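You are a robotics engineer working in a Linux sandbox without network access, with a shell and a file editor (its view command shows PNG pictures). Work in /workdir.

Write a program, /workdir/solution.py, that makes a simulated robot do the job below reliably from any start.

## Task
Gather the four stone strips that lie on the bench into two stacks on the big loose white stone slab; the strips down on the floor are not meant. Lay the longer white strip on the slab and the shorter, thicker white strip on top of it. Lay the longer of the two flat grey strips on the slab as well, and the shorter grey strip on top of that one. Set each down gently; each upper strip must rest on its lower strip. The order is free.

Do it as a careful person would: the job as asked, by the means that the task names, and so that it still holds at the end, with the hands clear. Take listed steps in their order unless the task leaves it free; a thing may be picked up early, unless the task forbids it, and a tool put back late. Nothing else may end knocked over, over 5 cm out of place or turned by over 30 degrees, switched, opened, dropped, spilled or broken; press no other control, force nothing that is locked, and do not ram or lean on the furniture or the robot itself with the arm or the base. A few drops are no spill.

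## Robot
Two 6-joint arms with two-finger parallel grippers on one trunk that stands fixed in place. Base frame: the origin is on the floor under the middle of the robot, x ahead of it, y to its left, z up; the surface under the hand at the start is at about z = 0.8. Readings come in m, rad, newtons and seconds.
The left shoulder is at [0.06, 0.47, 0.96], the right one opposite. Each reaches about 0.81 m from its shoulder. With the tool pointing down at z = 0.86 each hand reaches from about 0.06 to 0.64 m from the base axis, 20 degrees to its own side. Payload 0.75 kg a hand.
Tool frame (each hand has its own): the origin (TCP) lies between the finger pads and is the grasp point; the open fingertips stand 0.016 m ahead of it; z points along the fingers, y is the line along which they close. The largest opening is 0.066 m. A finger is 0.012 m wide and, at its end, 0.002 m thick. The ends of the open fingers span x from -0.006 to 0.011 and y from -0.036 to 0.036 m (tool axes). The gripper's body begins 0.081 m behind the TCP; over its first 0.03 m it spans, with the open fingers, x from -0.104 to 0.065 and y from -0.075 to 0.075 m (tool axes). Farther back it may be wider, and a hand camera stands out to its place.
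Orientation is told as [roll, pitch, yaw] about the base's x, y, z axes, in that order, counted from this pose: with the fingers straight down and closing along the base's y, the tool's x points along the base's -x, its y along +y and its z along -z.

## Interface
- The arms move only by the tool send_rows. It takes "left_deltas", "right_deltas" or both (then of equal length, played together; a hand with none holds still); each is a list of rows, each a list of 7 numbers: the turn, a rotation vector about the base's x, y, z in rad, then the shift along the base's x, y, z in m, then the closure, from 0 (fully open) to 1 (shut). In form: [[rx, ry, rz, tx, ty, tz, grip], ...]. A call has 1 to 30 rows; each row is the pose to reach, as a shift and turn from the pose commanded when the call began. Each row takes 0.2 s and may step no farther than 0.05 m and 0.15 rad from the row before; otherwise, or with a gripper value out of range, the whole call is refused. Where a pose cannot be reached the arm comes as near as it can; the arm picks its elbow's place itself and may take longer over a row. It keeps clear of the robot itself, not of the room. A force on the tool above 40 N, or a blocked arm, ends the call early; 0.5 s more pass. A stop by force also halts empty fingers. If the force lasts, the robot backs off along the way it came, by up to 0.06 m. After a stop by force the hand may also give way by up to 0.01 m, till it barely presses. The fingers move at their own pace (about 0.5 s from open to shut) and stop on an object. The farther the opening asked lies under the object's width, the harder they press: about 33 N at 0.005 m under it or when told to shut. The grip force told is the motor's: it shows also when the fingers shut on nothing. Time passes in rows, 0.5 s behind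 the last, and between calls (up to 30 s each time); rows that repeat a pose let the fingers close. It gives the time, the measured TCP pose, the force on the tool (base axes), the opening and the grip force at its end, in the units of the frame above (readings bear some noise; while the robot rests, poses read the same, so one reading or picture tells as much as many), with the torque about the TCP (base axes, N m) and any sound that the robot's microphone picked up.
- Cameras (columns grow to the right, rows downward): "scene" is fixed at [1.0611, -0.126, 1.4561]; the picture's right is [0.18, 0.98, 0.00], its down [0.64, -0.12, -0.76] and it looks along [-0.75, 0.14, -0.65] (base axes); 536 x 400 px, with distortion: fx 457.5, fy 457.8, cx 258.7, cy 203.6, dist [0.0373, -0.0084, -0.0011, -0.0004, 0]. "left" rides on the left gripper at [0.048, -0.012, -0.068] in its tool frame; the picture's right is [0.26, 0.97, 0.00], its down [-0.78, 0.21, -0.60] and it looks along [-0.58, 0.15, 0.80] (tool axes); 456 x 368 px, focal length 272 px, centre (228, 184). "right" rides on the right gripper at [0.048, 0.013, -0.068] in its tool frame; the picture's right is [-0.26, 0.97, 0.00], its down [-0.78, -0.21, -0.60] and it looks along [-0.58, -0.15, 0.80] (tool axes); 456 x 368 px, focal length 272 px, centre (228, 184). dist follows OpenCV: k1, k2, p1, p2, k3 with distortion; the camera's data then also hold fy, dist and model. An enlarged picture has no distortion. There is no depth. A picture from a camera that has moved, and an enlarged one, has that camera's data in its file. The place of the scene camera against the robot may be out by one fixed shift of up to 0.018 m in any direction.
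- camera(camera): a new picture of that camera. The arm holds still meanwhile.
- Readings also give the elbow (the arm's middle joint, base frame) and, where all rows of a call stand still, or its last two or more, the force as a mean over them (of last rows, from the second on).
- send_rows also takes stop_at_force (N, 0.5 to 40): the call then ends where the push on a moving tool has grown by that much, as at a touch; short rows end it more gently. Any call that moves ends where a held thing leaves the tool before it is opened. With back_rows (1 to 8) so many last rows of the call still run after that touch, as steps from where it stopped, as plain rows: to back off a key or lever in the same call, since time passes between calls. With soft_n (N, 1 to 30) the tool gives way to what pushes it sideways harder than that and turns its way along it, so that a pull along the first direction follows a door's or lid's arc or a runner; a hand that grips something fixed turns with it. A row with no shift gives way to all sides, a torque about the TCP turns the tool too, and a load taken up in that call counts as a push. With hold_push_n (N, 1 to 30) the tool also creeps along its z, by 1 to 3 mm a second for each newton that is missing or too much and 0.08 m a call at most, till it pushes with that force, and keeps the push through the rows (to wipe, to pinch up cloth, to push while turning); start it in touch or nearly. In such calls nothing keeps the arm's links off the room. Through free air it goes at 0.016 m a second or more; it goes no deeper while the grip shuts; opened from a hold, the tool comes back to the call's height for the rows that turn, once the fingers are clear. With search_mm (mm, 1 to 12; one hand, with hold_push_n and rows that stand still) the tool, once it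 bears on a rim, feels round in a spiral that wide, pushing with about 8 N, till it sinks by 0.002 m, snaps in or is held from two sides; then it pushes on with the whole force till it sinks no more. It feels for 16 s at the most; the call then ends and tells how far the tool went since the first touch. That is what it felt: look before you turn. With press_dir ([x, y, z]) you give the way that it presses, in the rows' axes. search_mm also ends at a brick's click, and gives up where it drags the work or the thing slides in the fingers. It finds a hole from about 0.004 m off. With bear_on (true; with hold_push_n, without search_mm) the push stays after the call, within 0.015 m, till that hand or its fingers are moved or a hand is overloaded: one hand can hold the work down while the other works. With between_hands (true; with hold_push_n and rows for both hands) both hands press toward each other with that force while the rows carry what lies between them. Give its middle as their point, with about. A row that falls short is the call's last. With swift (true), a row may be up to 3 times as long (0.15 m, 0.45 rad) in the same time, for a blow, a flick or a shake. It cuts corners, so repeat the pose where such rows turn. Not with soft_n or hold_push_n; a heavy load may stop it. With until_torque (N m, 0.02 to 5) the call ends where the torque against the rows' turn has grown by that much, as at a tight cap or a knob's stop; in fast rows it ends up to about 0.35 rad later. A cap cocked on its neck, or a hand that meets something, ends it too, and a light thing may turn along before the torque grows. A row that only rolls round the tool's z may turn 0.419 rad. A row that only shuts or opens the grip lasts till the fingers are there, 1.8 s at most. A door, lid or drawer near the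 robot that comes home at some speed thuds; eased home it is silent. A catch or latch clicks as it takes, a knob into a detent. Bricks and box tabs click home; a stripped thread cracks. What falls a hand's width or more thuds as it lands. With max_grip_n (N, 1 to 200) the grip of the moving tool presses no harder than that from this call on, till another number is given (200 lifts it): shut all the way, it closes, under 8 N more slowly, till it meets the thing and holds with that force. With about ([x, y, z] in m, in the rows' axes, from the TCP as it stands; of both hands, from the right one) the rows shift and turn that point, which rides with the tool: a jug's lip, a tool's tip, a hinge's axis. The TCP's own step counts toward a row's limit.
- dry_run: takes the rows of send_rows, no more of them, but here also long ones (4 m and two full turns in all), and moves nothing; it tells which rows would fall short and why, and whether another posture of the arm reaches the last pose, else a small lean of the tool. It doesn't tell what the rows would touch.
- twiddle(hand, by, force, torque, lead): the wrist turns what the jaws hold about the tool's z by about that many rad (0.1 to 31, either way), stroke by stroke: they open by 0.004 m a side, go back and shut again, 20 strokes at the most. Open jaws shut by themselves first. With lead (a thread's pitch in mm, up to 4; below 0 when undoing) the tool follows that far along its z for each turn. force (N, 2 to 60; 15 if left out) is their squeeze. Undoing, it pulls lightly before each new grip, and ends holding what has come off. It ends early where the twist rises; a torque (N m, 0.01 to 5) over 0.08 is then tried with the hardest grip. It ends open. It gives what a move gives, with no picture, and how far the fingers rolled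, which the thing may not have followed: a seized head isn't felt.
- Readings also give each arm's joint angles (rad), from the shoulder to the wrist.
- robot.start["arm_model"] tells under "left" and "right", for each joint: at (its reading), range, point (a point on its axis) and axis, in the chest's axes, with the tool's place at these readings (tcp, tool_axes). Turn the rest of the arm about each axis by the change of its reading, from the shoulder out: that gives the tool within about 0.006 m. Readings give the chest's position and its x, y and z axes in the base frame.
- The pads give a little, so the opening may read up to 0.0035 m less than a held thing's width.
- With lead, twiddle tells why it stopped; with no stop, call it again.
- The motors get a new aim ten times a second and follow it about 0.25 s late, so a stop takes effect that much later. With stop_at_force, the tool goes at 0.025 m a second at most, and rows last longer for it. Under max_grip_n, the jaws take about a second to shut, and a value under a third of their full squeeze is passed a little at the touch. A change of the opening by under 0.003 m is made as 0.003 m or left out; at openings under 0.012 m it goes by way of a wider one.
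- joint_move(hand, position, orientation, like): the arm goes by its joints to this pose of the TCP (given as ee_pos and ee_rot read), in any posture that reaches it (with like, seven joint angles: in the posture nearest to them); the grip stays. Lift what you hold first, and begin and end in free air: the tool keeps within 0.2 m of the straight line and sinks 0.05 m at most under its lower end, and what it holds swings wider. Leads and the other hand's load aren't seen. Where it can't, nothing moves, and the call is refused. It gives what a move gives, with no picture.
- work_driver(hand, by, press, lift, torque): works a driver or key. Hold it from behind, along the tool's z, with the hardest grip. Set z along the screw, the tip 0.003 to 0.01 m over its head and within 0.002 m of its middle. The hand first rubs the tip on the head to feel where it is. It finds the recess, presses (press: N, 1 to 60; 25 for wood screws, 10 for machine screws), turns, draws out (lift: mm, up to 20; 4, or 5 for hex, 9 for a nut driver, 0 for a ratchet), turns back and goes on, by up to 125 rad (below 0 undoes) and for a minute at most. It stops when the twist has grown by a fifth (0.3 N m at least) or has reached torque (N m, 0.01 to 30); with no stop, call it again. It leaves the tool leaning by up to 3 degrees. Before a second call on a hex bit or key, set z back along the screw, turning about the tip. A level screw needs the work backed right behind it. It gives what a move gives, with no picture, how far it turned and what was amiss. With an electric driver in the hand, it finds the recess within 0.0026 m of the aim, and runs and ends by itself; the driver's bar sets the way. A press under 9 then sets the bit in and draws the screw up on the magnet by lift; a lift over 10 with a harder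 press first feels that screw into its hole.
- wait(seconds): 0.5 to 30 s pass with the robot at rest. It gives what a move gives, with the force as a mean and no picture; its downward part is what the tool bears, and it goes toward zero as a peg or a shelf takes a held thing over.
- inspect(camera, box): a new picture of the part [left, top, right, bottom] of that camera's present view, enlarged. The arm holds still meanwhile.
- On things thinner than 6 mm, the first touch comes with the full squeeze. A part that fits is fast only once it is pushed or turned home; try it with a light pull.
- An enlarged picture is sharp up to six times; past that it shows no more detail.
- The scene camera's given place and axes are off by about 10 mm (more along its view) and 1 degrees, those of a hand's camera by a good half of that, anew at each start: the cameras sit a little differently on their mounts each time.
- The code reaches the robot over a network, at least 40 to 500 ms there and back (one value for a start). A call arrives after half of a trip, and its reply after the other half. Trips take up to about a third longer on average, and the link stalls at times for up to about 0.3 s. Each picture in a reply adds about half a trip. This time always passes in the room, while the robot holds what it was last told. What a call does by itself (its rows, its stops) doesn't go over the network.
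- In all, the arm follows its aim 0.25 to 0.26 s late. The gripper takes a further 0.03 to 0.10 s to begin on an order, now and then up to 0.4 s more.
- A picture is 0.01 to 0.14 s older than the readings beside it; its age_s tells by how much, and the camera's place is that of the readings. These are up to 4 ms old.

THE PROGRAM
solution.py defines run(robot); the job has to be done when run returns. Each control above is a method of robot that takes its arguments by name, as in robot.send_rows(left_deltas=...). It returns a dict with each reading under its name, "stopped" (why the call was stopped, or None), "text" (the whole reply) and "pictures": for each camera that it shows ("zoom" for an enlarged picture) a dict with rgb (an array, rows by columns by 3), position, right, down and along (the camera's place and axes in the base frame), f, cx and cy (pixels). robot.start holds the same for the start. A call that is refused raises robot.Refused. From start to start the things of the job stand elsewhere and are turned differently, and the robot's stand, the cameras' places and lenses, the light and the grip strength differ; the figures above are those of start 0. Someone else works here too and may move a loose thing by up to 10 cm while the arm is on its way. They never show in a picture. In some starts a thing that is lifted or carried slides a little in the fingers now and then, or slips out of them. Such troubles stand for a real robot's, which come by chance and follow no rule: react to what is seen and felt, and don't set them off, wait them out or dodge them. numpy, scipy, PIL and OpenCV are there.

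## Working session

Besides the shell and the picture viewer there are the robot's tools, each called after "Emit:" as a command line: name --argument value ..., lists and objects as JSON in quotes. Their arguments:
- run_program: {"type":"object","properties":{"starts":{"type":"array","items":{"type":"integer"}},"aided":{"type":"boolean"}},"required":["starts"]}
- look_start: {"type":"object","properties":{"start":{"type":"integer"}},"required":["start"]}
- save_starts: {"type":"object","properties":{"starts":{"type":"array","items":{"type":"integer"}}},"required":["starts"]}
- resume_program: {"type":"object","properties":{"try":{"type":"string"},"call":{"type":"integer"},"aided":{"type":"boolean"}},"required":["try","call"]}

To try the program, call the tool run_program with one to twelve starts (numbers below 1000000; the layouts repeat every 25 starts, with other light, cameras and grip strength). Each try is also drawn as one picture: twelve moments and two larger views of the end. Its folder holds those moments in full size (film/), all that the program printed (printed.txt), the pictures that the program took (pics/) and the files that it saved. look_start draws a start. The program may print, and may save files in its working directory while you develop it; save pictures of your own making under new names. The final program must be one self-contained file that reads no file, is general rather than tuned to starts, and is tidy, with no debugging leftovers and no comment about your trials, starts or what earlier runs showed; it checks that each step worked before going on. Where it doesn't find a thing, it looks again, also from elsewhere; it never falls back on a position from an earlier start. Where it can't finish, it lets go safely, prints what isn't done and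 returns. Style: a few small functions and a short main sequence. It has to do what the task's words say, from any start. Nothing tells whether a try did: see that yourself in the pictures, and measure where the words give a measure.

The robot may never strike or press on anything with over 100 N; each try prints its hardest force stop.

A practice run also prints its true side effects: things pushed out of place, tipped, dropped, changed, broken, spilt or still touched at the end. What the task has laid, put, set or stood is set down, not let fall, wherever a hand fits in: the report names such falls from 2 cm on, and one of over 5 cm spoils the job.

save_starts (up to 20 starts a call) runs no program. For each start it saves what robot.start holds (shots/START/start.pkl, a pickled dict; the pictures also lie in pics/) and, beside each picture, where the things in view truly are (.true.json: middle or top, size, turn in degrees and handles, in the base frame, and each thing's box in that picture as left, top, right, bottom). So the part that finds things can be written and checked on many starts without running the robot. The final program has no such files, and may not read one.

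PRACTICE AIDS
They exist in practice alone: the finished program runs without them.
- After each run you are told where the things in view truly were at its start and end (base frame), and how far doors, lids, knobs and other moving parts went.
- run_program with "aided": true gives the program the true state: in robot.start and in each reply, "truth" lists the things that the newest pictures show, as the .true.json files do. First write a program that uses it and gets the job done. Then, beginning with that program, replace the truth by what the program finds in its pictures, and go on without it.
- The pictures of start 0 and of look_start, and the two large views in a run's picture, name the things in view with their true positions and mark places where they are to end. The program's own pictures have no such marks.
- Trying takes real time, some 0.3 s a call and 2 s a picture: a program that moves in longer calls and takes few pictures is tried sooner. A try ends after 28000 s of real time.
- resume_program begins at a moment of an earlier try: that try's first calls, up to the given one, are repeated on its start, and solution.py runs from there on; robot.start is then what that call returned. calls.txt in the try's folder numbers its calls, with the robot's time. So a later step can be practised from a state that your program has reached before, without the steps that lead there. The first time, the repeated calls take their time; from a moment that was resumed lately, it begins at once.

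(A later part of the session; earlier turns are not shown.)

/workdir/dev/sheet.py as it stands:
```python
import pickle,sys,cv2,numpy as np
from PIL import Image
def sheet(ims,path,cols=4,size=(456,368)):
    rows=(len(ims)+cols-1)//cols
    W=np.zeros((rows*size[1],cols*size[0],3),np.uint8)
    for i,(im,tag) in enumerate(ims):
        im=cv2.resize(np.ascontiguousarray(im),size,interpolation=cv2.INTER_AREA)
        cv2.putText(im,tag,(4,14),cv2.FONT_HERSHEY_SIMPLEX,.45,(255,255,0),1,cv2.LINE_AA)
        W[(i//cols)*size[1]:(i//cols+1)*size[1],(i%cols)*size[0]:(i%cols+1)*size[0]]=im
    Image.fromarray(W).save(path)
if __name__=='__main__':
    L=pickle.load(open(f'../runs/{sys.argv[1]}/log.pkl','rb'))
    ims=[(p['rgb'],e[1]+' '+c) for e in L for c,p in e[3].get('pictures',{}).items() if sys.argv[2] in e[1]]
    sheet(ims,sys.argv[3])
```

```bash
cd /workdir; ls; ls dev runs; cat dev/main.py
```

```text
dev
pics
runs
shots
solution.py
start0
dev:
an1.py
an2.py
an3.py
an4.py
an5.py
an6.py
an7.py
an8.py
an9.py
common.py
harness.py
kin.py
main.py
main_v1.py
main_v2.py
main_v3.py
main_v4.py
mounts.pkl
replay.py
scene_ref.pkl
score.py
see.py
sheet.py
show.py
t1.py
t2.py
t3.py
vis1.py

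runs:
002_start0
003_start0
003_start1
003_start3
004_start0
004_start16
005_start0
005_start16
006_start0
006_start16
006_start2
006_start7
007_start0
007_start16
007_start2
007_start7
008_start1
008_start10
008_start13
008_start19
008_start5
008_start7
009_start3
009_start4
009_start5
009_start6
009_start7
009_start8
"""Gathers the four stone strips into two stacks on the slab.

The scene camera finds the things by fitting their outlines to its picture. A hand's own camera then
measures each strip against the fingertips, and strips are taken up and set down by touch.
"""
from collections import Counter, namedtuple
from copy import deepcopy
from functools import lru_cache
from itertools import product

import cv2
import numpy as np
from scipy.spatial.transform import Rotation as Rot

BENCH = 0.8
SLAB = "slab"
RESTS_ON = {"long grey": SLAB, "short grey": "long grey", "long white": SLAB, "short white": "long white"}
UPPERS = {name for name, below in RESTS_ON.items() if below != SLAB}
SIZE = {  # length, width, height
    SLAB: (0.315, 0.254, 0.015),
    "long grey": (0.301, 0.034, 0.012),
    "short grey": (0.201, 0.020, 0.012),
    "long white": (0.297, 0.034, 0.020),
    "short white": (0.239, 0.026, 0.030),
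}
SLAB_OUTLINE = np.array([(0.156, 0.127), (-0.116, 0.127), (-0.158, -0.125), (0.024, -0.127), (0.158, -0.033)])
COLOUR = {  # a top face's colour less the slab's, in a View's channels, and its spread
    "white": ((0.1, 0.02, -0.22), (0.18, 0.12, 0.25)),
    "grey": ((-0.36, 0.075, -0.05), (0.18, 0.05, 0.2)),
}
ZONES = ((-0.3, 0.34), (-0.58, -0.08), (0.1, 0.62))  # stretches of the bench along y; the first holds the slab
NEAR, FAR = 0.22, 0.7  # the free part of the bench along x

UP = np.array([0.0, 0.0, 1.0])
FINGERS_DOWN = np.diag([-1.0, 1.0, -1.0])
TIP = np.array([0.003, 0.0, 0.016])  # between the fingertips, in the tool frame
OPEN = 0.066
JOINTS = [0, 1, 3, 4, 5, 6]
PLAY = np.array([3.5, 19, 9.5, 2, 5.5, 4]) * 1e-3  # how far friction makes each joint trail its command
LEANS = np.radians(np.arange(0, 36, 5))
CLEARANCE = 0.03
FAINT, CLEAR = 0.17, 0.25  # scores of sightings
TRIES = 12

Place = namedtuple("Place", "foot yaw")  # the middle of a thing's underside, and its direction
Sighting = namedtuple("Sighting", "place score share tilt hull")
Grip = namedtuple("Grip", "name lean hang")  # hang: the fingertips' reading above the strip's underside


class Setback(Exception):
    """A step didn't work out: the hand lets go and the bench is looked at anew."""


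# Geometry

def heading(yaw):
    return np.stack([np.cos(yaw), np.sin(yaw), np.zeros_like(yaw)], -1)


def turn(yaw):
    return Rot.from_rotvec(np.multiply.outer(yaw, UP)).as_matrix()


def attitude(yaw, lean=0.0):
    return Rot.from_euler("xyz", [0, -lean, yaw])


def nearest_way(yaw, wanted):
    """Of a strip's two directions, the one nearer to the wanted one."""
    return wanted + (yaw - wanted + np.pi / 2) % np.pi - np.pi / 2


def difference(a, b):
    """How far strip place a lies from b: along it, across it and in direction."""
    return np.abs([*((a.foot - b.foot) @ turn(b.yaw))[:2], nearest_way(a.yaw - b.yaw, 0)])


def atop(name, place):
    return Place(place.foot + SIZE[name][2] * UP, place.yaw)


def outline(name):
    return SLAB_OUTLINE if name == SLAB else np.array([(1, 1), (-1, 1), (-1, -1), (1, -1)]) * SIZE[name][:2] / 2


def corners(name):
    return np.vstack([np.insert(outline(name), 2, z, 1) for z in (0, SIZE[name][2])])


def spine(name, foot, yaw):
    return foot[..., None, :] + np.linspace(-0.5, 0.5, 13)[:, None] * SIZE[name][0] * heading(yaw)[..., None, :]


def distance(a, b):
    """The least distance between two spines."""
    return np.linalg.norm(a[..., :, None, :] - b[..., None, :, :], axis=-1).min((-2, -1))


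def inset(points, name, place):
    """How far points lie inside a thing's outline; below zero outside it."""
    edge = np.roll(outline(name), -1, 0) - outline(name)
    inward = edge[:, ::-1] * (-1, 1) / np.linalg.norm(edge, axis=1)[:, None]
    return (((points - place.foot) @ turn(place.yaw))[..., :2] @ inward.T - (outline(name) * inward).sum(1)).min(-1)


def box(low, high):
    return np.stack(np.meshgrid(*zip(low, high)), -1).reshape(-1, 3)


def envelope(name, margin):
    """The corners of a box round a strip."""
    half = np.divide(SIZE[name], 2)
    return box(-half - margin, half + margin) + half * UP


def finger_outlines(opening, length=1.0):
    """The fingers' silhouettes as their hand's camera sees them, in the tool frame."""
    tip = np.array([(0.0074, 0.001, 0.016), (-0.0007, 0.0, 0.016)]) + (0, opening / 2, 0)
    root = tip + length * np.array([(0.0079, 0.0071, -0.03), (-0.0058, 0.0, -0.03)])
    return np.array([root[0], *tip, root[1]]) * np.array([[(1, -1, 1)], [(1, 1, 1)]])


def scatter(count, low, high):
    return np.random.default_rng(0).uniform(low, high, (count, len(low)))


def climb(rate, seeds, stride, rounds=12):
    """Improves the best seeds by ever smaller random steps; returns those that are left, best first, and its rate."""
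    rng = np.random.default_rng(0)
    rates = np.concatenate([rate(part) for part in np.array_split(seeds, len(seeds) // 1000 + 1)])
    for size in np.geomspace(1, 0.2, rounds):
        best = np.argsort(-rates)[:int(60 * size ** 1.5)]
        seeds, rates = seeds[best], rates[best]
        shape = (len(seeds), 600 // len(seeds))
        tries = seeds[:, None] + stride(seeds, size * rng.random((*shape, 1)) * rng.normal(size=(*shape, seeds.shape[1])))
        tried = rate(tries.reshape(-1, seeds.shape[1])).reshape(shape)
        for i in np.flatnonzero(tried.max(1) > rates):
            seeds[i], rates[i] = tries[i, tried[i].argmax()], tried[i].max()
    return seeds[np.argsort(-rates)], rates.max()


# Seeing

class View:
    """A picture as log brightness, two colour ratios and a channel that marks what isn't hidden.

    The camera's pose is only roughly known, so things may seem raised and tilted by about the slack.
    For a hand's camera that error turns about the fingertips."""

    def __init__(self, picture, tip=None, slack=(0.012, 0.02, 0.02), tilt=(0.0, 0.0), shift=0.0):
        lens = np.array([[picture["f"], 0, picture["cx"]], [0, picture["f"], picture["cy"]], [0, 0, 1]])
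        self.matrix = lens @ [picture["right"], picture["down"], picture["along"]]
        self.eye = np.array(picture["position"]) + shift
        self.tip, self.slack, self.tilt = tip, slack, tilt
        self.zone = self.slab_colour = None
        r, g, b = cv2.split(np.log(cv2.GaussianBlur(picture["rgb"].astype(np.float32), (0, 0), 0.8) + 10))
        self.image = cv2.merge([(r + g + b) / 3, 3 * (r - g), 3 * (b - g), np.ones_like(g)])

    def project(self, points):
        u = (points - self.eye) @ self.matrix.T
        return u[..., :2] / np.maximum(u[..., 2:], 0.002)

    def at_level(self, point, level):
        """Where the line of sight through a point meets that level."""
        return self.eye + (point - self.eye) * (level - self.eye[2]) / (point[2] - self.eye[2])

    def hide(self, points, margin=3):
        mask = np.zeros(self.image.shape[:2], np.uint8)
        cv2.fillConvexPoly(mask, cv2.convexHull(np.int32(self.project(points).round())), 1)
        self.image[cv2.dilate(mask, np.ones((2 * margin + 1, 2 * margin + 1))) > 0] = 0

    def sample(self, rotation, origin, points):
        """The picture at the points of a body, for each of many poses of that body."""
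        maps = np.float32(self.matrix @ np.concatenate([rotation, (origin - self.eye)[..., None]], -1))
        u = maps.reshape(-1, 4) @ np.float32(np.insert(points.reshape(-1, 3), 3, 1, 1)).T
        depth = np.maximum(u[2::3], 0.002)
        values = cv2.remap(self.image, u[0::3] / depth, u[1::3] / depth, cv2.INTER_LINEAR)
        return values.reshape(len(maps), *points.shape[:-1], 4)


@lru_cache(None)
def probes(name, gap):
    """Points just inside and outside a thing's top and bottom edges, indexed [side, sample, level, stretch]."""
    points, normals, weights = [], [], []
    for a, b in zip(outline(name), np.roll(outline(name), -1, 0)):
        length = np.linalg.norm(b - a)
        normal = np.array([b[1] - a[1], a[0] - b[0]]) / length
        count = 1 if length < 0.05 else round(length / (0.02 + 4 * gap))
        chipped = 0.001 if count > 1 and name != SLAB else 0.0
        for share in np.linspace(0, 1, 4 * count + 2)[1:-1].reshape(count, 4):
            edge = a + np.outer(share, b - a) - chipped * normal
            points.append([[np.insert(edge + side * normal, 2, z, 1) for side in (-gap, gap)] for z in (SIZE[name][2], 0)])
            normals.append([*normal, 0])
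            weights.append(max(length, 0.08) / count)
    return np.transpose(points, (2, 3, 1, 0, 4)), np.array(normals), np.array(weights) / sum(weights)


def edge_steps(view, name, rotation, origin, gap):
    """For many poses: the step in each channel across each stretch of a thing's edges, and how much of it is in view."""
    inside, outside = view.sample(rotation, origin, probes(name, gap)[0]).swapaxes(0, 1)
    seen = np.float32(inside[..., 3] + outside[..., 3] > 1.999)
    return np.einsum("nk...,nk...c->cn...", seen, inside - outside)[:3] / np.maximum(seen.sum(1), 1), seen.mean(1)


def edge_match(view, name, rotation, origin, gap, lighter):
    """For many poses: how well a thing's edges show (0.5 clearly, below 0 not at all), and the share that is in view."""
    points, normals, weights = probes(name, gap)
    step, seen = edge_steps(view, name, rotation, origin, gap)
    edge = np.sqrt(step[0] ** 2 + step[1] ** 2 + step[2] ** 2)
    edge /= edge + 0.1
    if lighter:
        edge[:, 0] *= np.where(step[0, :, 0] + 2.5 * step[1, :, 0] > 0, 1, 0.3)
    eye = np.einsum("nji,nj->ni", rotation, view.eye - origin)
    facing = (eye @ normals.T - (points[:, :, 0].mean((0, 1)) * normals).sum(1)) / eye[:, 2:]
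    bottom = 0.5 * np.clip(facing * SIZE[name][2] / 0.006, 0, 1)
    counts = np.stack([1 - bottom, bottom], 1) * seen * weights
    return (counts * (edge - 0.35)).sum((1, 2)), counts.sum((1, 2))


def edges_changed(earlier, later, name, place):
    """Whether two views from one spot differ along the edges that a thing had, as far as these are in both."""
    (a, seen_a), (b, seen_b) = (edge_steps(view, name, turn(place.yaw)[None], place.foot[None], 0.004) for view in (earlier, later))
    sizes = np.linalg.norm([a - b, a, b], axis=1)
    weights = (seen_a + seen_b == 2) * probes(name, 0.004)[2]
    return weights[sizes[0] > 0.5 * (sizes[1] + sizes[2] + 0.15)].sum() > 0.12 * weights.sum() + 0.02


def colour_mismatch(view, name, rotation, origin):
    """For many poses: the share of a strip's top that has the wrong colour."""
    if view.slab_colour is None or name == SLAB:
        return 0.0
    points = np.linspace(-0.45, 0.45, 24).reshape(6, 4, 1) * (SIZE[name][0], 0, 0) + SIZE[name][2] * UP
    top = view.sample(rotation, origin, points).mean(2)
    colour, spread = COLOUR[name.split()[1]]
    off = np.linalg.norm((top[..., :3] - view.slab_colour - colour) / spread, axis=2)
    return (np.clip(off - 1, 0, 1) * (top[..., 3] > 0.999)).mean(1)


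def locate(view, name, level, seeds, gaps, lighter=False, known=None):
    """Fits a thing that lies at this level, from seeds of x, y and yaw.

    lighter: it is lighter than what it lies on. known: a place that is to hold lengthwise."""
    def poses(x):
        tilt = Rot.from_rotvec(np.insert(x[:, 4:], 2, 0, 1)).as_matrix()
        foot = np.insert(x[:, :2], 2, level, 1)
        plane = (foot if view.tip is None else (*view.tip[:2], level)) + x[:, 3:4] * UP - view.eye
        depth = (plane * tilt[..., 2]).sum(1) / ((foot - view.eye) * tilt[..., 2]).sum(1)
        origin = view.eye + (foot - view.eye) * depth[:, None]
        if view.tip is not None:
            foot[:, :2] = (view.tip + np.einsum("nji,nj->ni", tilt, origin - view.tip))[:, :2]
        return tilt @ turn(x[:, 2]), origin, foot

    def rate(x):
        rotation, origin, foot = poses(x)
        doubt = (((x[:, 3:] - (0, *view.tilt)) / view.slack) ** 2).sum(1)
        if known:
            doubt += ((foot - known.foot) @ heading(known.yaw) / 0.005) ** 2
        match, _ = edge_match(view, name, rotation, origin, gap, lighter)
        return match - 0.5 * colour_mismatch(view, name, rotation, origin) - 0.004 * doubt

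    def stride(x, step):
        step = step * (0.012, 0.005, 0.04, *view.slack) * np.sqrt(gap / 0.007)
        step[..., :2] = np.einsum("nij,nkj->nki", turn(x[:, 2])[:, :2, :2], step[..., :2])
        return step

    x = np.c_[seeds, np.tile((0, *view.tilt), (len(seeds), 1))]
    for gap in gaps:
        x, score = climb(rate, x, stride)
    rotation, origin, foot = poses(x[:1])
    _, share = edge_match(view, name, rotation, origin, gap, lighter)
    return Sighting(Place(foot[0], x[0, 2]), score, share[0], x[0, 4:], corners(name) @ rotation[0].T + origin[0])


def anywhere(zone, yaw=np.pi / 2):
    return scatter(40000, (NEAR, zone[0], -yaw), (FAR, zone[1], yaw))


def around(place, along, across, yaw, count=4000):
    seeds = scatter(count, (-along, -across, -yaw), (along, across, yaw))
    return seeds @ turn(place.yaw).T + (*place.foot[:2], place.yaw)


# Moving

class Arm:
    """One arm, moved by its fingertips, with the play of its soft joints made up for."""

    def __init__(self, robot, side):
        self.robot, self.side, self.reply = robot, side, robot.start
        self.model = robot.start["arm_model"][side]
        self.shoulder = np.add(robot.start["chest position"], self.model["point"][1])
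        self.outward = np.sign(self.shoulder[1])
        self.play, self.closure, self.grip, self.mount = np.zeros(6), 0.0, None, None

    def read(self, name):
        return np.array(self.reply[f"{self.side}_{name}"])

    @property
    def attitude(self):
        return Rot.from_euler("xyz", self.read("ee_rot"))

    @property
    def tip(self):
        return self.from_tool(TIP)

    def from_tool(self, points):
        return points @ (self.attitude.as_matrix() @ FINGERS_DOWN).T + self.read("ee_pos")

    def bearing(self, point):
        return np.arctan2(point[1] - self.shoulder[1], point[0] - self.shoulder[0])

    def strain(self, tip, yaw, lean):
        """How far the wrist would lie outside the arm's easy reach."""
        wrist = tip + 0.216 * (np.cos(lean) * UP - np.sin(lean) * heading(yaw)) - self.shoulder
        return np.maximum(np.linalg.norm(wrist, axis=-1) - 0.565, 0) + np.maximum(0.18 - np.linalg.norm(wrist[..., :2], axis=-1), 0)

    def easiest(self, *places):
        """The least effort with which the hand reaches all these places at one lean, and that lean."""
< truncated lines 385-581 >
...hands:
            self.hands[colour] = min(self.arms, key=lambda arm: np.linalg.norm(arm.shoulder - self.places[name].foot))
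        return self.hands[colour]

    def scene_view(self, zone):
        pixels = View(self.robot.start["pictures"]["scene"]).project(box((NEAR - 0.03, zone[0], BENCH), (FAR, zone[1], BENCH)))
        size = self.robot.start["pictures"]["scene"]["rgb"].shape[1::-1]
        frame = np.clip([pixels.min(0), pixels.max(0)], 0, size).astype(int).ravel().tolist()
        view = View(self.robot.inspect(camera="scene", box=frame)["pictures"]["zoom"])
        view.zone = zone
        for arm in self.arms:
            for hull in arm.hulls():
                view.hide(hull - self.offset)
        return view

    def find(self, views, name, least=FAINT):
        """Notes the best sighting of the slab or of a single strip; a strip is then hidden in all views."""
        if name == SLAB:
            sightings = [locate(view, name, BENCH, anywhere(view.zone, np.pi), (0.015, 0.007, 0.003), True) for view in views]
        else:
            sightings = [locate(view, name, BENCH, anywhere(view.zone), (0.007, 0.003)) for view in views]
        best = np.argmax([sighting.score for sighting in sightings])
        seen = sightings[best]
        if seen.score < least:
            return False
        self.places[name] = seen.place
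        if name != SLAB:
            raised = views[best].at_level(seen.place.foot, self.top(SLAB))
            if inset(raised, SLAB, self.places[SLAB]) > 0:
                self.places[name] = Place(raised, seen.place.yaw)
            for view in views:
                view.hide(seen.hull, 0)
        return True

    def search(self, names):
        """Looks for things from above, with the hands' cameras, all along the bench."""
        views = []
        for arm in self.arms:
            for y in arm.outward * np.array([0.05, 0.2, 0.35, 0.5]):
                arm.go(np.array([0.25, y, 1.05]), attitude(0.0), within=0.04)
                view = arm.look()
                view.zone, view.eye, view.tip = (y - 0.12, y + 0.12), view.eye - self.offset, view.tip - self.offset
                views.append(view)
            arm.withdraw()
        self.hide(views, self.places.keys() - {SLAB, *names})
        for name in names:
            if self.find(views, name, CLEAR):
                self.misses[name] = 0

    def in_doubt(self, upper):
        """Whether an upper strip that left the hand may lie on its lower one or just beside it."""
        lower = RESTS_ON[upper]
        if upper not in self.lifted or upper in self.laid or not self.done(lower):
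            return False
        return (upper not in self.places or self.misses[upper] > 1
                or distance(spine(upper, *self.places[upper]), spine(lower, *self.places[lower])) < 0.06)

    def look_closer(self, upper):
        """Looks along the lower strip from above; if the upper one isn't beside it, it is taken to be on it."""
        lower, arm = RESTS_ON[upper], self.arm_for(upper)
        view, seen = self.overview(arm, lower, self.felt(lower))
        arm.withdraw()
        if (difference(seen.place, self.laid[lower]) > (0.02, 0.008, 0.1)).any():
            self.laid[lower] = seen.place
        self.first_seen[lower] = self.places[lower]
        self.offset = seen.place.foot - self.places[lower].foot
        view.hide(seen.hull, 0)
        beside = locate(view, upper, self.top(SLAB), around(seen.place, 0.12, 0.12, 1.2, 60000), (0.007, 0.003))
        if beside.score > FAINT:
            self.places[upper] = Place(beside.place.foot - self.offset, beside.place.yaw)
        else:
            self.note_laid(upper, atop(lower, self.laid[lower]))

    def find_strips(self):
        if self.slab_colour is None:
            foot, yaw = self.places[SLAB]
            top = self.views[0].sample(turn(yaw)[None], foot[None], scatter(400, (-0.11, -0.09, 0.015), (0.11, 0.11, 0.015)))[0]
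            self.slab_colour = np.median(top[:, :3], 0)
        views = deepcopy(self.views)
        for view in views:
            view.slab_colour = self.slab_colour
        self.hide(views, self.places.keys() - {SLAB})
        for name in ("long white", "short white", "long grey", "short grey"):
            if name not in self.places:
                self.find(views, name)
        missing = [name for name in RESTS_ON if name not in self.places or self.misses[name] > 1]
        if missing:
            self.search(missing)
        for name in self.laid.keys() & self.places.keys():
            self.first_seen.setdefault(name, self.places[name])
        for upper in filter(self.in_doubt, sorted(UPPERS)):
            self.look_closer(upper)

    def survey(self):
        """Finds everything anew, save the stacks: any change in their looks calls for a new check instead."""
        earlier, self.views = self.views, [self.scene_view(zone) for zone in ZONES]
        self.places = {name: self.places[name] for upper in UPPERS & self.laid.keys() for name in (upper, RESTS_ON[upper])}
        self.checked -= {name for name in self.checked if edges_changed(earlier[0], self.views[0], name, self.places[name])}
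        if not self.find(self.views[:1], SLAB):
            self.search([SLAB])
        if SLAB in self.places:
            self.find_strips()

    def unmoved(self, name):
        """Whether a thing still lies as at the last survey, as far as the scene camera sees it past the arms."""
        earlier = min(self.views, key=lambda view: abs(np.mean(view.zone) - self.places[name].foot[1]))
        return not edges_changed(earlier, self.scene_view(earlier.zone), name, self.places[name])

    def lighter(self, name):
        return "white" in name or self.places[name].foot[2] == BENCH

    def choose_seat(self, name, leans):
        """A place on the slab for a lower strip, in easy reach, that leaves room for the other stack."""
        other = next(lower for lower, below in RESTS_ON.items() if below == SLAB and lower != name)
        slab, level = self.felt(SLAB), self.top(SLAB)
        taken = other in self.places and self.places[other].foot[2] > BENCH

        def cost(strip, arm, x, leans):
            foot, yaw = np.insert(x[:, :2], 2, level, 1), x[:, 2]
            line = spine(strip, foot, yaw)
            depth = inset(line, SLAB, slab)
            effort = np.min([50 * arm.strain(foot + 0.04 * UP, yaw, lean) + lean ** 2 for lean in leans], 0)
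            return line, (effort + 10 * np.clip(0.03 - depth, 0, None).mean(1) + 30 * np.clip(0.06 - depth[:, 6], 0, None)
                          + 30 * np.clip(NEAR - line[:, 0, 0], 0, None) + np.linalg.norm(foot - arm.shoulder, axis=1))

        def rate(x):
            arm = self.arm_for(name)
            line, total = cost(name, arm, x[:, :3], leans)
            if taken:
                other_line = spine(other, *self.felt(other))[None]
            else:
                other_line, more = cost(other, next(a for a in self.arms if a is not arm), x[:, 3:], LEANS)
                total = total + more + (x[:, 2] - x[:, 5]) ** 2
            return -total - 30 * np.clip(0.085 - distance(line, other_line), 0, None)

        seeds = scatter(8000, (-0.1, -0.1, -1.1) * 2, (0.1, 0.1, 1.1) * 2) + (*slab.foot[:2], 0) * 2
        seat = climb(rate, seeds, lambda x, step: step * (0.02, 0.02, 0.15, 0.02, 0.02, 0.15), 30)[0][0]
        return Place(np.append(seat[:2], level), seat[2])

    def goal(self, name, leans=LEANS):
        """An upper strip goes where the hand let the lower one go, turned the same way, so that the arm's errors cancel."""
        return atop(RESTS_ON[name], self.felt(RESTS_ON[name])) if name in UPPERS else self.choose_seat(name, leans)

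    def hand_pose(self, name, place, lean, height):
        """Fingertips and attitude that put the pads at a strip's middle, the fingertips this high over its underside."""
        ahead = SIZE[name][2] / 2 * np.tan(lean) * heading(place.yaw)
        return place.foot + ahead + height * UP, attitude(place.yaw, lean)

    def way_round(self, arm, name):
        """A strip's place, with that of its two directions which is easier to take it by and to turn to its goal."""
        (foot, yaw), goal = self.felt(name), self.goal(name)
        ways = [Place(foot, nearest_way(yaw, wanted)) for wanted in (goal.yaw, arm.bearing(foot))]
        return min(ways, key=lambda place: arm.easiest(place, goal)[0] + 0.3 * abs(goal.yaw - place.yaw))

    def overview(self, arm, name, place):
        """Sights a strip from just behind its near end, where an unknown tilt of the hand misleads least."""
        def tip(lean):
            return place.foot - SIZE[name][0] / 2 * heading(place.yaw) + attitude(place.yaw, lean).apply((-0.02, 0, 0.115))

        lean = min(np.radians(np.arange(-20, 26, 5)), key=lambda a: 100 * arm.strain(tip(a), place.yaw, a) + abs(a))
        arm.go(tip(lean), attitude(place.yaw, lean))
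        view = arm.look()
        seen = locate(view, name, place.foot[2], around(place, 0.05, 0.045, 0.15, 16000), (0.007, 0.003), self.lighter(name))
        self.misses[name] = 0 if seen.score > 0.15 else self.misses[name] + 1
        if self.misses[name]:
            raise Setback(f"the {name} strip isn't where it was seen")
        return view, seen

    def hover(self, arm, name, seen, lean):
        """Brings the open fingers over a strip's middle, by sight; returns its place, or None if it has been moved."""
        place = seen.place
        arm.open(SIZE[name][1] + 0.024)
        for _ in range(4):
            arm.go(*self.hand_pose(name, place, lean, SIZE[name][2] + 0.025), within=0.005)
            view = arm.look((0.005, 0.04, 0.03), seen.tilt)
            close = locate(view, name, place.foot[2], around(place, 0, 0.018, 0.15), (0.005, 0.002), self.lighter(name), seen.place)
            if close.score < 0.1 * close.share or not self.unmoved(name):
                return None
            _, across, skew = difference(close.place, place)
            place = close.place
            if across < 0.004 and skew < 0.04:
                break
        return place

    def pick(self, arm, name):
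        """Takes a strip by its middle; returns where it lay."""
        _, seen = self.overview(arm, name, self.way_round(arm, name))
        old_offset, self.offset = self.offset, seen.place.foot - self.places[name].foot
        _, lean = arm.easiest(seen.place, self.goal(name))
        place = self.hover(arm, name, seen, lean)
        if not place:
            self.offset = old_offset
            raise Setback(f"the {name} strip has been moved")
        hang = arm.feel_down(*self.hand_pose(name, place, lean, 0.0))
        if hang > 0.024:
            raise Setback(f"a finger landed on something beside the {name} strip")
        arm.open(0.0)
        if abs(arm.read("grip_width") - SIZE[name][1]) > 0.006:
            raise Setback(f"the fingers didn't shut on the {name} strip")
        arm.grip = Grip(name, lean, max(hang, 0.0))
        self.lifted.add(name)
        self.hide(self.views, [name])
        self.forget(name)
        return place

    def carry(self, arm, start, end):
        """Carries the held strip just clear of all that lies beneath it, and turns it only once it is under way."""
        name, lean, hang = arm.grip
        count = int(max(np.linalg.norm(end.foot - start.foot) / 0.05, abs(end.yaw - start.yaw) / 0.25)) + 1
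        shares = np.linspace(0, 1, count + 1)
        feet = start.foot + np.outer(shares, end.foot - start.foot)
        yaws = start.yaw + np.clip(1.5 * shares - 0.5, 0, 1) * (end.yaw - start.yaw)
        for k, (foot, yaw) in enumerate(zip(feet, yaws)):
            swept = spine(name, feet, yaws)[max(k - 1, 0):k + 2]
            beneath = [self.top(thing) for thing in self.places if inset(swept, thing, self.felt(thing)).max() > -0.04]
            level = max([BENCH + 0.012, *beneath]) + CLEARANCE
            arm.go(*self.hand_pose(name, Place(np.append(foot[:2], level), yaw), lean, hang), 0.015, within=0.008)

    def touch_down(self, arm, goal):
        """Lowers the held strip until it rests, again if it is off to one side; false if it doesn't rest at the goal's level."""
        name, lean, hang = arm.grip
        tip, rotation = self.hand_pose(name, goal, lean, hang)
        for _ in range(3):
            arm.go(tip + CLEARANCE * UP, rotation, 0.01, within=0.008)
            if not -hang - 0.006 < arm.feel_down(tip, rotation) < 0.012:
                return False
            if name not in UPPERS or difference(Place(arm.tip, goal.yaw), Place(tip, goal.yaw))[1] < 0.003:
                break
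        self.note_laid(name, Place(goal.foot + (arm.tip - tip) * (1, 1, 0), goal.yaw))
        return True

    def lay(self, name):
        """Lays a strip on what it is to rest on; takes it back if that is no longer there."""
        arm, below = self.arm_for(name), RESTS_ON[name]
        origin = self.pick(arm, name)
        goal = self.goal(name, [arm.grip.lean])
        self.carry(arm, origin, goal)
        if (self.alarms[name] < 2 and not self.unmoved(below)) or not self.touch_down(arm, goal):
            self.alarms[name] += 1
            self.carry(arm, goal, origin)
            raise Setback(f"the place for the {name} strip has changed")
        arm.let_go()

    def check(self, upper):
        """Feels with shut fingers whether an upper strip's top is as high as on its lower one."""
        arm, place = self.arm_for(upper), self.laid[upper]
        tip, rotation = self.hand_pose(upper, place, arm.easiest(place)[1], SIZE[upper][2])
        arm.go(tip + 0.08 * UP, rotation)
        arm.open(0.0)
        arm.go(tip + CLEARANCE * UP, rotation, within=0.005)
        gap = arm.feel_down(tip, rotation)
        arm.rise()
        if not -0.005 < gap < 0.009:
            self.forget(upper)
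            raise Setback(f"the {upper} strip isn't on the {RESTS_ON[upper]} strip")
        self.checked.add(upper)

    def advance(self, name):
        self.tries[name] += 1
        if name in UPPERS and name in self.laid:
            self.check(name)
        else:
            self.lay(name)

    def clear_hands(self):
        for arm in self.arms:
            arm.withdraw()
            if arm.mount is None:
                arm.find_mount()

    def next_strip(self):
        return next((name for name, below in RESTS_ON.items()
                     if name in self.places and self.done(below) and not self.done(name) and self.tries[name] < TRIES), None)


def run(robot):
    job = Job(robot)
    for _ in range(5 * TRIES):
        try:
            job.clear_hands()
            job.survey()
            if not job.next_strip():
                break
            job.advance(job.next_strip())
        except Setback as setback:
            print(f"Setback: {setback}.")
    for name, below in RESTS_ON.items():
        if not job.done(name):
            print(f"Not done: the {name} strip doesn't rest on the {below}{'' if below == SLAB else ' strip'}.")
```

```bash
cd /workdir; cat dev/harness.py; cat dev/score.py; cat dev/show.py; cat dev/replay.py
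```

```text
# ---- practice harness (not part of the final program)
import pickle as _pickle, time as _time, traceback as _tb, sys as _sys
np.set_printoptions(suppress=True, linewidth=220, precision=4)
import builtins as _b
_TXT=open('log.txt','w')
def print(*a,**k):
    _b.print(*a,file=_TXT,flush=True)
    if str(a[0]).startswith(('Setback','Not done')): _b.print(_N[0],*a)
_LOG=[]; _FITS=[]; _TRUTH={}; _OTHER={}; _N=[0]
_NAMES={.297:'long white',.239:'short white',.301:'long grey',.201:'short grey',.315:'slab'}
def _note(r):
    for t in r.get('truth',[]) or []:
        if 'stone' in t['name'] and t.get('size') and t['size'][0] in _NAMES:
            n=_NAMES[t['size'][0]]; o=_TRUTH.get(n); _TRUTH[n]=t
            if o and (np.abs(np.subtract(o['centre'],t['centre'])).max()>.0025 or abs(o['yaw']-t['yaw'])>1.5 or abs(o['tilt']-t['tilt'])>1.5):
                print('      TRUTH',n,t['centre'],t['yaw'],'tilt',t['tilt'],t['foot_top_z'])
class _Robot:
    def __init__(s,r): s._r=r; s.start=r.start; s.Refused=r.Refused; _note(r.start)
    def __getattr__(s,name):
        def f(**kw):
            r=getattr(s._r,name)(**kw); _N[0]+=1; _note(r)
            _LOG.append((name,_where(),kw,r)); return r
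        return f
def _where():
    f=_sys._getframe(); out=[]
    while f:
        n=f.f_code.co_name
        if not n.startswith(('_','<')) and n not in('f','run','send','lay','clear_hands','advance','find_strips') and f.f_globals is globals(): out.append(n)
        f=f.f_back
    return '.'.join(out[::-1])
_vinit=View.__init__
def _init(s,picture,*a,**k): _vinit(s,picture,*a,**k); s.rgb=picture['rgb']; s.call=_N[0]
View.__init__=_init
_locate=locate
def locate(view,name,level,seeds,gaps,*a,**k):
    t=_time.process_time(); r=_locate(view,name,level,seeds,gaps,*a,**k); parts=[name]
    st={k_:v for k_,v in view.__dict__.items() if k_!='image'}; st['mask']=np.packbits(view.image[...,3]>0)
    _FITS.append(dict(where=_where(),view=st,parts=parts,level=level,seeds=(seeds.min(0),seeds.max(0),len(seeds)),gaps=gaps,a=[tuple(x) if isinstance(x,tuple) else x for x in a],k={i:(tuple(x) if isinstance(x,tuple) else x) for i,x in k.items()},place=tuple(r.place),score=r.score,share=r.share,tilt=r.tilt,hull=r.hull,truth=dict(_TRUTH)))
    if 'survey' not in _where() or 'closer' in _where():
        print(f'   fit#{len(_FITS)-1} {_where()} {parts} {r.place.foot} yaw {np.degrees(r.place.yaw):.1f} score {r.score:.2f}/{r.share:.2f} tilt {np.degrees(r.tilt).round(1)} {_time.process_time()-t:.1f}s')
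    return r
_move=Arm.move
def _mv(s,tip,rot,*a,**k):
    w=_where(); r=_move(s,tip,rot,*a,**k); e=-s.way_to(tip,rot)*1e3
    print(f'{_N[0]:3d} {s.side} {w:28s} tip {s.tip} yaw {np.degrees(s.read("ee_rot")[2]):.1f} err {e[:3].round(0)} {((s.tip-tip)*1e3).round(1)} F {s.read("contact_force")} w {s.read("grip_width")} {"" if r else s.reply["stopped"]}'); return r
Arm.move=_mv
_survey=Job.survey
def _sv(s):
    n=len(_FITS); _survey(s); best={}
    for f in _FITS[n:]: best.setdefault('+'.join(f['parts'])+('@' if 'search' in f['where'] else ''),[]).append(round(float(f['score']),2))
    print(_N[0],'SURVEY',best,'checked',s.checked)
    for n,p in s.places.items():
        t=_TRUTH.get(n); print(f'      {n:12s} {p.foot} {np.degrees(p.yaw):.1f}',(f"truth {t['centre']} {t['yaw']} tilt {t['tilt']}" if t else ''))
Job.survey=_sv
_un=Job.unmoved
def _u(s,n):
    r=_un(s,n); print('   UNMOVED',n,r,'call',_N[0]); return r
Job.unmoved=_u
_pick=Job.pick
def _pk(s,arm,name):
    print('=== PICK',name); r=_pick(s,arm,name); print('    grip',arm.grip,'offset',s.offset,'mount',arm.mount); return r
Job.pick=_pk
_run=run
def run(robot):
    try: _run(_Robot(robot))
    except Exception: _tb.print_exc(file=_sys.stdout)
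    finally: _pickle.dump((_LOG,_FITS),open('log.pkl','wb'))
# score.py RUNPREFIX : end state from the logged truth, top forces, probe effects
import pickle,sys,glob,numpy as np
N={.297:'long white',.239:'short white',.301:'long grey',.201:'short grey',.315:'slab'}
for d in sorted(glob.glob(f'../runs/{sys.argv[1]}*')):
    L,F=pickle.load(open(d+'/log.pkl','rb')); T={}; out=[]; before=None; fmax=0; probes=[]
    for name,where,kw,r in L:
        if where.startswith('check') and before is None: before=dict(T)
        for t in r.get('truth',[]) or []:
            if 'stone' in t['name'] and t.get('size') and t['size'][0] in N: T[N[t['size'][0]]]=t
        if not where.startswith('check') and before:
            probes.append(max(np.linalg.norm(np.subtract(T[n]['centre'],before[n]['centre'])) for n in before)*1e3); before=None
        if name=='send_rows': fmax=max(fmax,r[('left' if 'left_deltas' in kw else 'right')+'_contact_force'][2])
    for c in('grey','white'):
        a,b=T['long '+c],T['short '+c]; y=np.radians(a['yaw']); v=np.subtract(b['centre'],a['centre'])*1e3
        out.append(f"{c}: along {v[0]*np.cos(y)+v[1]*np.sin(y):4.0f} across {-v[0]*np.sin(y)+v[1]*np.cos(y):3.0f} dz {v[2]:3.0f} skew {(b['yaw']-a['yaw']+90)%180-90:3.0f}")
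    print(d[8:],' | '.join(out),'| Fz max',fmax,'| probe shifts',np.round(probes,0))
# show.py RUN [filter|ids] : sheet of fits with the fitted outlines
import pickle,sys,cv2,numpy as np
from sheet import sheet
def overlay(f,hull=None,gamma=.75):
    v=f['view']; im=(255*(v['rgb']/255.)**gamma).astype(np.uint8); m=np.unpackbits(v['mask'])[:im.shape[0]*im.shape[1]].reshape(im.shape[:2])
    im[m==0]=im[m==0]//2+np.uint8([0,40,0])
    H=f['hull'] if hull is None else hull; n=5 if f['parts'][0]=='slab' else 4
    for k in range(len(H)//n):
        X=H[k*n:k*n+n]; Y=np.concatenate([np.linspace(a,b,30) for a,b in zip(X,np.roll(X,-1,0))]); u=(Y-v['eye'])@v['matrix'].T; ok=u[:,2]>.01; uv=u[:,:2]/np.maximum(u[:,2:],.01)
        for i,(a,b,o) in enumerate(zip(uv[:-1],uv[1:],ok[:-1]&ok[1:])):
            if o and i%2==0 and np.abs(a).max()<2000 and np.abs(b).max()<2000: cv2.line(im,tuple(np.int32(a*16)),tuple(np.int32(b*16)),(255,0,0) if k%2 else (0,200,255),1,cv2.LINE_AA,4)
    return im
def fits(run): return pickle.load(open(f'/workdir/runs/{run}/log.pkl','rb'))[1]
if __name__=='__main__':
    ims=[]
    for run in sys.argv[1].split(','):
        for i,f in enumerate(fits(run)):
            if any((a.isdigit() and int(a)==i) or (not a.isdigit() and a in f['where']) for a in sys.argv[2:]):
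                ims.append((overlay(f),f"{run[9:]}#{i} {f['where'][:14]} {f['parts'][-1]} {f['score']:.2f}/{f['share']:.2f}"))
    print(len(ims)); sheet(ims[:20],'/tmp/a.png',4)
import pickle,numpy as np,cv2,main as M
np.set_printoptions(suppress=True,linewidth=220,precision=3)
def log(run): return pickle.load(open(f'/workdir/runs/{run}/log.pkl','rb'))
def view(f,mask=True):
    v=M.View.__new__(M.View); v.__dict__.update(f['view'])
    r,g,b=cv2.split(np.log(cv2.GaussianBlur(v.rgb.astype(np.float32),(0,0),0.8)+10))
    v.image=cv2.merge([(r+g+b)/3,3*(r-g),3*(b-g),np.ones_like(g)])
    if mask: v.image[np.unpackbits(v.mask)[:g.size].reshape(g.shape)==0]=0
    return v
```

```bash
cd /workdir; sed -n 315,520p dev/main.py
```

```text
        return np.maximum(np.linalg.norm(wrist, axis=-1) - 0.565, 0) + np.maximum(0.18 - np.linalg.norm(wrist[..., :2], axis=-1), 0)

    def easiest(self, *places):
        """The least effort with which the hand reaches all these places at one lean, and that lean."""
        return min((lean + 100 * sum(self.strain(foot + 0.04 * UP, yaw, lean) for foot, yaw in places), lean) for lean in LEANS)

    def jacobian(self, joints):
        rotation, shift, axes, points = np.eye(3), np.zeros(3), [], []
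        for j, angle in zip(JOINTS, joints):
            axis, point = np.array(self.model["axis"][j]), np.array(self.model["point"][j])
            axes.append(rotation @ axis)
            points.append(rotation @ point + shift)
            swing = Rot.from_rotvec(axis * (angle - self.model["at"][j])).as_matrix()
            rotation, shift = rotation @ swing, rotation @ (point - swing @ point) + shift
        return np.c_[axes, np.cross(axes, rotation @ self.model["tcp"] + shift - points)].T

    def joint_change(self, joints, way):
        jacobian = self.jacobian(joints)
        return np.linalg.solve(jacobian.T @ jacobian + 1e-5 * np.eye(6), jacobian.T @ way)

    def way_to(self, tip, rotation):
        return np.r_[(rotation * self.attitude.inv()).as_rotvec(), tip - rotation.apply(FINGERS_DOWN @ TIP) - self.read("ee_pos")]

    def send(self, rows):
        try:
            self.reply = self.robot.send_rows(**{f"{self.side}_deltas": np.insert(rows, 6, self.closure, 1).tolist()})
        except self.robot.Refused as refusal:
            raise Setback(f"a move of the {self.side} arm was refused: {refusal}") from None
        if self.reply["stopped"]:
            self.play = np.zeros(6)
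        if self.grip and self.read("grip_width") < SIZE[self.grip.name][1] - 0.007:
            name, self.grip = self.grip.name, None
            raise Setback(f"the {name} strip slipped out of the fingers")
        return not self.reply["stopped"]

    def move(self, tip, rotation, step=0.025):
        """Goes straight to a pose, each row leading by the play that the joints take up; false if it is stopped."""
        way, joints = self.way_to(tip, rotation), self.read("joint angles")[JOINTS]
        count = int(max(np.linalg.norm(way[3:]) / step, np.linalg.norm(way[:3]) / 0.09)) + 1
        if count > 28:
            halfway = (self.tip + tip) / 2, Rot.from_rotvec(way[:3] / 2) * self.attitude
            return self.move(*halfway, step) and self.move(tip, rotation, step)
        first_lead, rows = self.jacobian(joints) @ (PLAY * self.play), []
        for share in np.r_[0, np.linspace(0, 1, count + 1)]:
            change = self.joint_change(joints, way)
            self.play = np.clip(self.play + np.sign(change) * (np.abs(change) > 0.002), -1, 1)
            lead = self.jacobian(joints) @ (PLAY * self.play)
            spin = Rot.from_rotvec(lead[:3]) * Rot.from_rotvec(share * way[:3]) * Rot.from_rotvec(-first_lead[:3])
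            rows.append([*spin.as_rotvec(), *(share * way[3:] + lead[3:] - first_lead[3:])])
            joints = joints + change / count * (share > 0)
        if not self.send(rows):
            return False
        shortfall = self.joint_change(self.read("joint angles")[JOINTS], self.way_to(tip, rotation))
        self.play = np.clip(self.play + shortfall / PLAY, -1, 1)
        return True

    def go(self, tip, rotation, step=0.025, within=0.02):
        """Moves through free air, and again while the fingertips are farther off than asked."""
        for _ in range(3):
            if not self.move(tip, rotation, step):
                raise Setback(f"the {self.side} arm was stopped on its way")
            if np.linalg.norm(self.tip - tip) < within:
                return

    def feel_down(self, tip, rotation):
        """Lowers the hand step by step until it no longer follows, and eases off; returns how far above tip that is."""
        lag, friction = 0.0, 0.0
        while self.tip[2] > tip[2] - 0.025:
            height = self.tip[2]
            step = np.clip((height - tip[2]) / 2.5, 0.003, 0.01)
            aim, turned = (self.tip, self.attitude) if lag > 0.001 else (tip, rotation)
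            if not self.move(np.append(aim[:2], height - step), turned, 0.002):
                break
            sunk, push = height - self.tip[2], self.read("contact_force")[2]
            if sunk > 0.75 * step:
                lag, friction = 0.0, min(push, 15)
                continue
            lag += step - sunk
            if push > max(12, friction + 5) or (lag > 0.008 and sunk < 0.001):
                self.send([[0, 0, 0, 0, 0, min(lag + 0.002, 0.012)]] * 2)
                break
        return self.tip[2] - tip[2]

    def open(self, width=OPEN):
        self.closure = float(np.clip(1 - width / OPEN, 0, 1))
        self.send(np.zeros((2, 6)))

    def rise(self):
        self.move(self.tip + self.attitude.apply(0.06 * UP), self.attitude, 0.012)

    def let_go(self):
        self.grip = None
        self.open(self.read("grip_width") + 0.02)

    def withdraw(self):
        """Sets down whatever the hand still holds, and takes the hand clear of the bench and of the camera's view."""
        if self.grip:
            self.feel_down(np.append(self.tip[:2], BENCH), self.attitude)
        if self.closure == 1:
            self.let_go()
        if self.tip[2] < BENCH + 0.1:
            self.rise()
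        if self.closure > 0:
            self.open()
        rest = np.array([0.23, 0.3 * self.outward, 1.03])
        if np.linalg.norm(self.tip - rest) > 0.04:
            self.go(rest, attitude(0.0), within=0.04)

    def hulls(self):
        """Convex parts that cover the arm and what it holds."""
        link = box([-0.045] * 3, [0.045] * 3)
        wrist, elbow = self.from_tool(-0.2 * UP), self.read("elbow")
        fingers = np.r_[box((-0.01, -0.04, 0), (0.015, 0.04, 0.016)), box((-0.03, -0.06, -0.08), (0.03, 0.06, -0.08))]
        body = box((-0.11, -0.085, -0.18), (0.075, 0.085, -0.07))
        hulls = [self.from_tool(fingers), self.from_tool(body), np.r_[wrist + link, elbow + link], np.r_[elbow + link, self.shoulder + link]]
        if self.grip:
            hulls.append(self.tip + (self.attitude * attitude(0.0, -self.grip.lean)).apply(envelope(self.grip.name, (0.025, 0.012, 0.012))))
        return hulls

    def picture(self):
        self.reply = self.robot.wait(seconds=0.5)
        return self.robot.camera(camera=self.side)["pictures"][self.side]

    def look(self, slack=(0.005, 0.06, 0.06), tilt=(0.0, 0.0)):
        view = View(self.picture(), self.tip, slack, tilt, self.attitude.apply(self.mount))
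        for hull in self.from_tool(finger_outlines(self.read("grip_width"), 2.5)):
            view.hide(hull)
        return view

    def find_mount(self):
        """Finds how far the hand's camera sits off its given place, from where it sees the dark fingers."""
        view, fingers = View(self.picture()), self.from_tool(finger_outlines(self.read("grip_width")))
        a, b = fingers[:, :-1], fingers[:, 1:]
        out = np.cross(b - a, a - view.eye)
        out *= (np.sign((out * (a - fingers.mean(1, keepdims=True))).sum(-1)) / np.linalg.norm(out, axis=-1))[..., None]

        def rate(shifts):
            points = np.linspace(a, b, 12)[1:-1] + np.multiply.outer((-gap, gap), out)[:, None]
            colour = view.sample(np.tile(np.eye(3), (len(shifts), 1, 1)), -shifts, points)
            rise = (colour[:, 1, ..., 0] - colour[:, 0, ..., 0]) * (colour[:, 0, ..., 3] + colour[:, 1, ..., 3] > 1.999)
            return np.tanh(rise).mean((1, 2, 3))

        shifts = scatter(8000, [-0.017] * 3, [0.017] * 3)
        for gap in (0.0015, 0.0005):
            shifts, _ = climb(rate, shifts, lambda x, step: 1.5 * gap * step)
        self.mount = self.attitude.inv().apply(shifts[0])


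# The job

class Job:
    """What is known of the bench, and the steps that change it."""

    def __init__(self, robot):
        self.robot = robot
        self.arms = [Arm(robot, "left"), Arm(robot, "right")]
        self.hands = {}
        self.views, self.slab_colour = [], None
        self.places = {}  # where the scene camera saw each thing last
        self.offset = np.zeros(3)  # where the hands find things, less where the scene camera sees them
        self.lifted = set()
        self.laid = {}  # where a hand set each strip down
        self.first_seen = {}  # where the scene camera saw it right afterwards
        self.checked = set()  # the upper strips that were felt to rest on their lower ones
        self.tries, self.misses, self.alarms = Counter(), Counter(), Counter()

    def felt(self, name):
        """A thing's place as the hands would find it."""
        foot, yaw = self.places[name]
        if name not in self.first_seen:
            return Place(foot + self.offset, yaw)
        laid, then = self.laid[name], self.first_seen[name]
        return Place(foot + (laid.foot - then.foot) * (1, 1, 0), laid.yaw + nearest_way(yaw - then.yaw, 0))

    def top(self, name):
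        return self.places[name].foot[2] + SIZE[name][2]

    def done(self, name):
        if name == SLAB:
            return SLAB in self.places
        if name in UPPERS:
            return name in self.checked
        return name in self.laid and {name, SLAB} <= self.places.keys() and inset(self.places[name].foot, SLAB, self.places[SLAB]) > 0.03

    def note_laid(self, name, place):
        self.laid[name] = place
        if name in UPPERS:
            self.places[name] = atop(RESTS_ON[name], self.places[RESTS_ON[name]])

    def forget(self, name):
        for record in (self.places, self.laid, self.first_seen):
            record.pop(name, None)

    def hide(self, views, names):
        for view, name in product(views, names):
            foot, yaw = self.places[name]
            view.hide(envelope(name, 0.008) @ turn(yaw).T + foot)

    def arm_for(self, name):
        colour = name.split()[1]
        if colour not in self.hands:
            self.hands[colour] = min(self.arms, key=lambda arm: np.linalg.norm(arm.shoulder - self.places[name].foot))
        return self.hands[colour]

    def scene_view(self, zone):
        pixels = View(self.robot.start["pictures"]["scene"]).project(box((NEAR - 0.03, zone[0], BENCH), (FAR, zone[1], BENCH)))
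```

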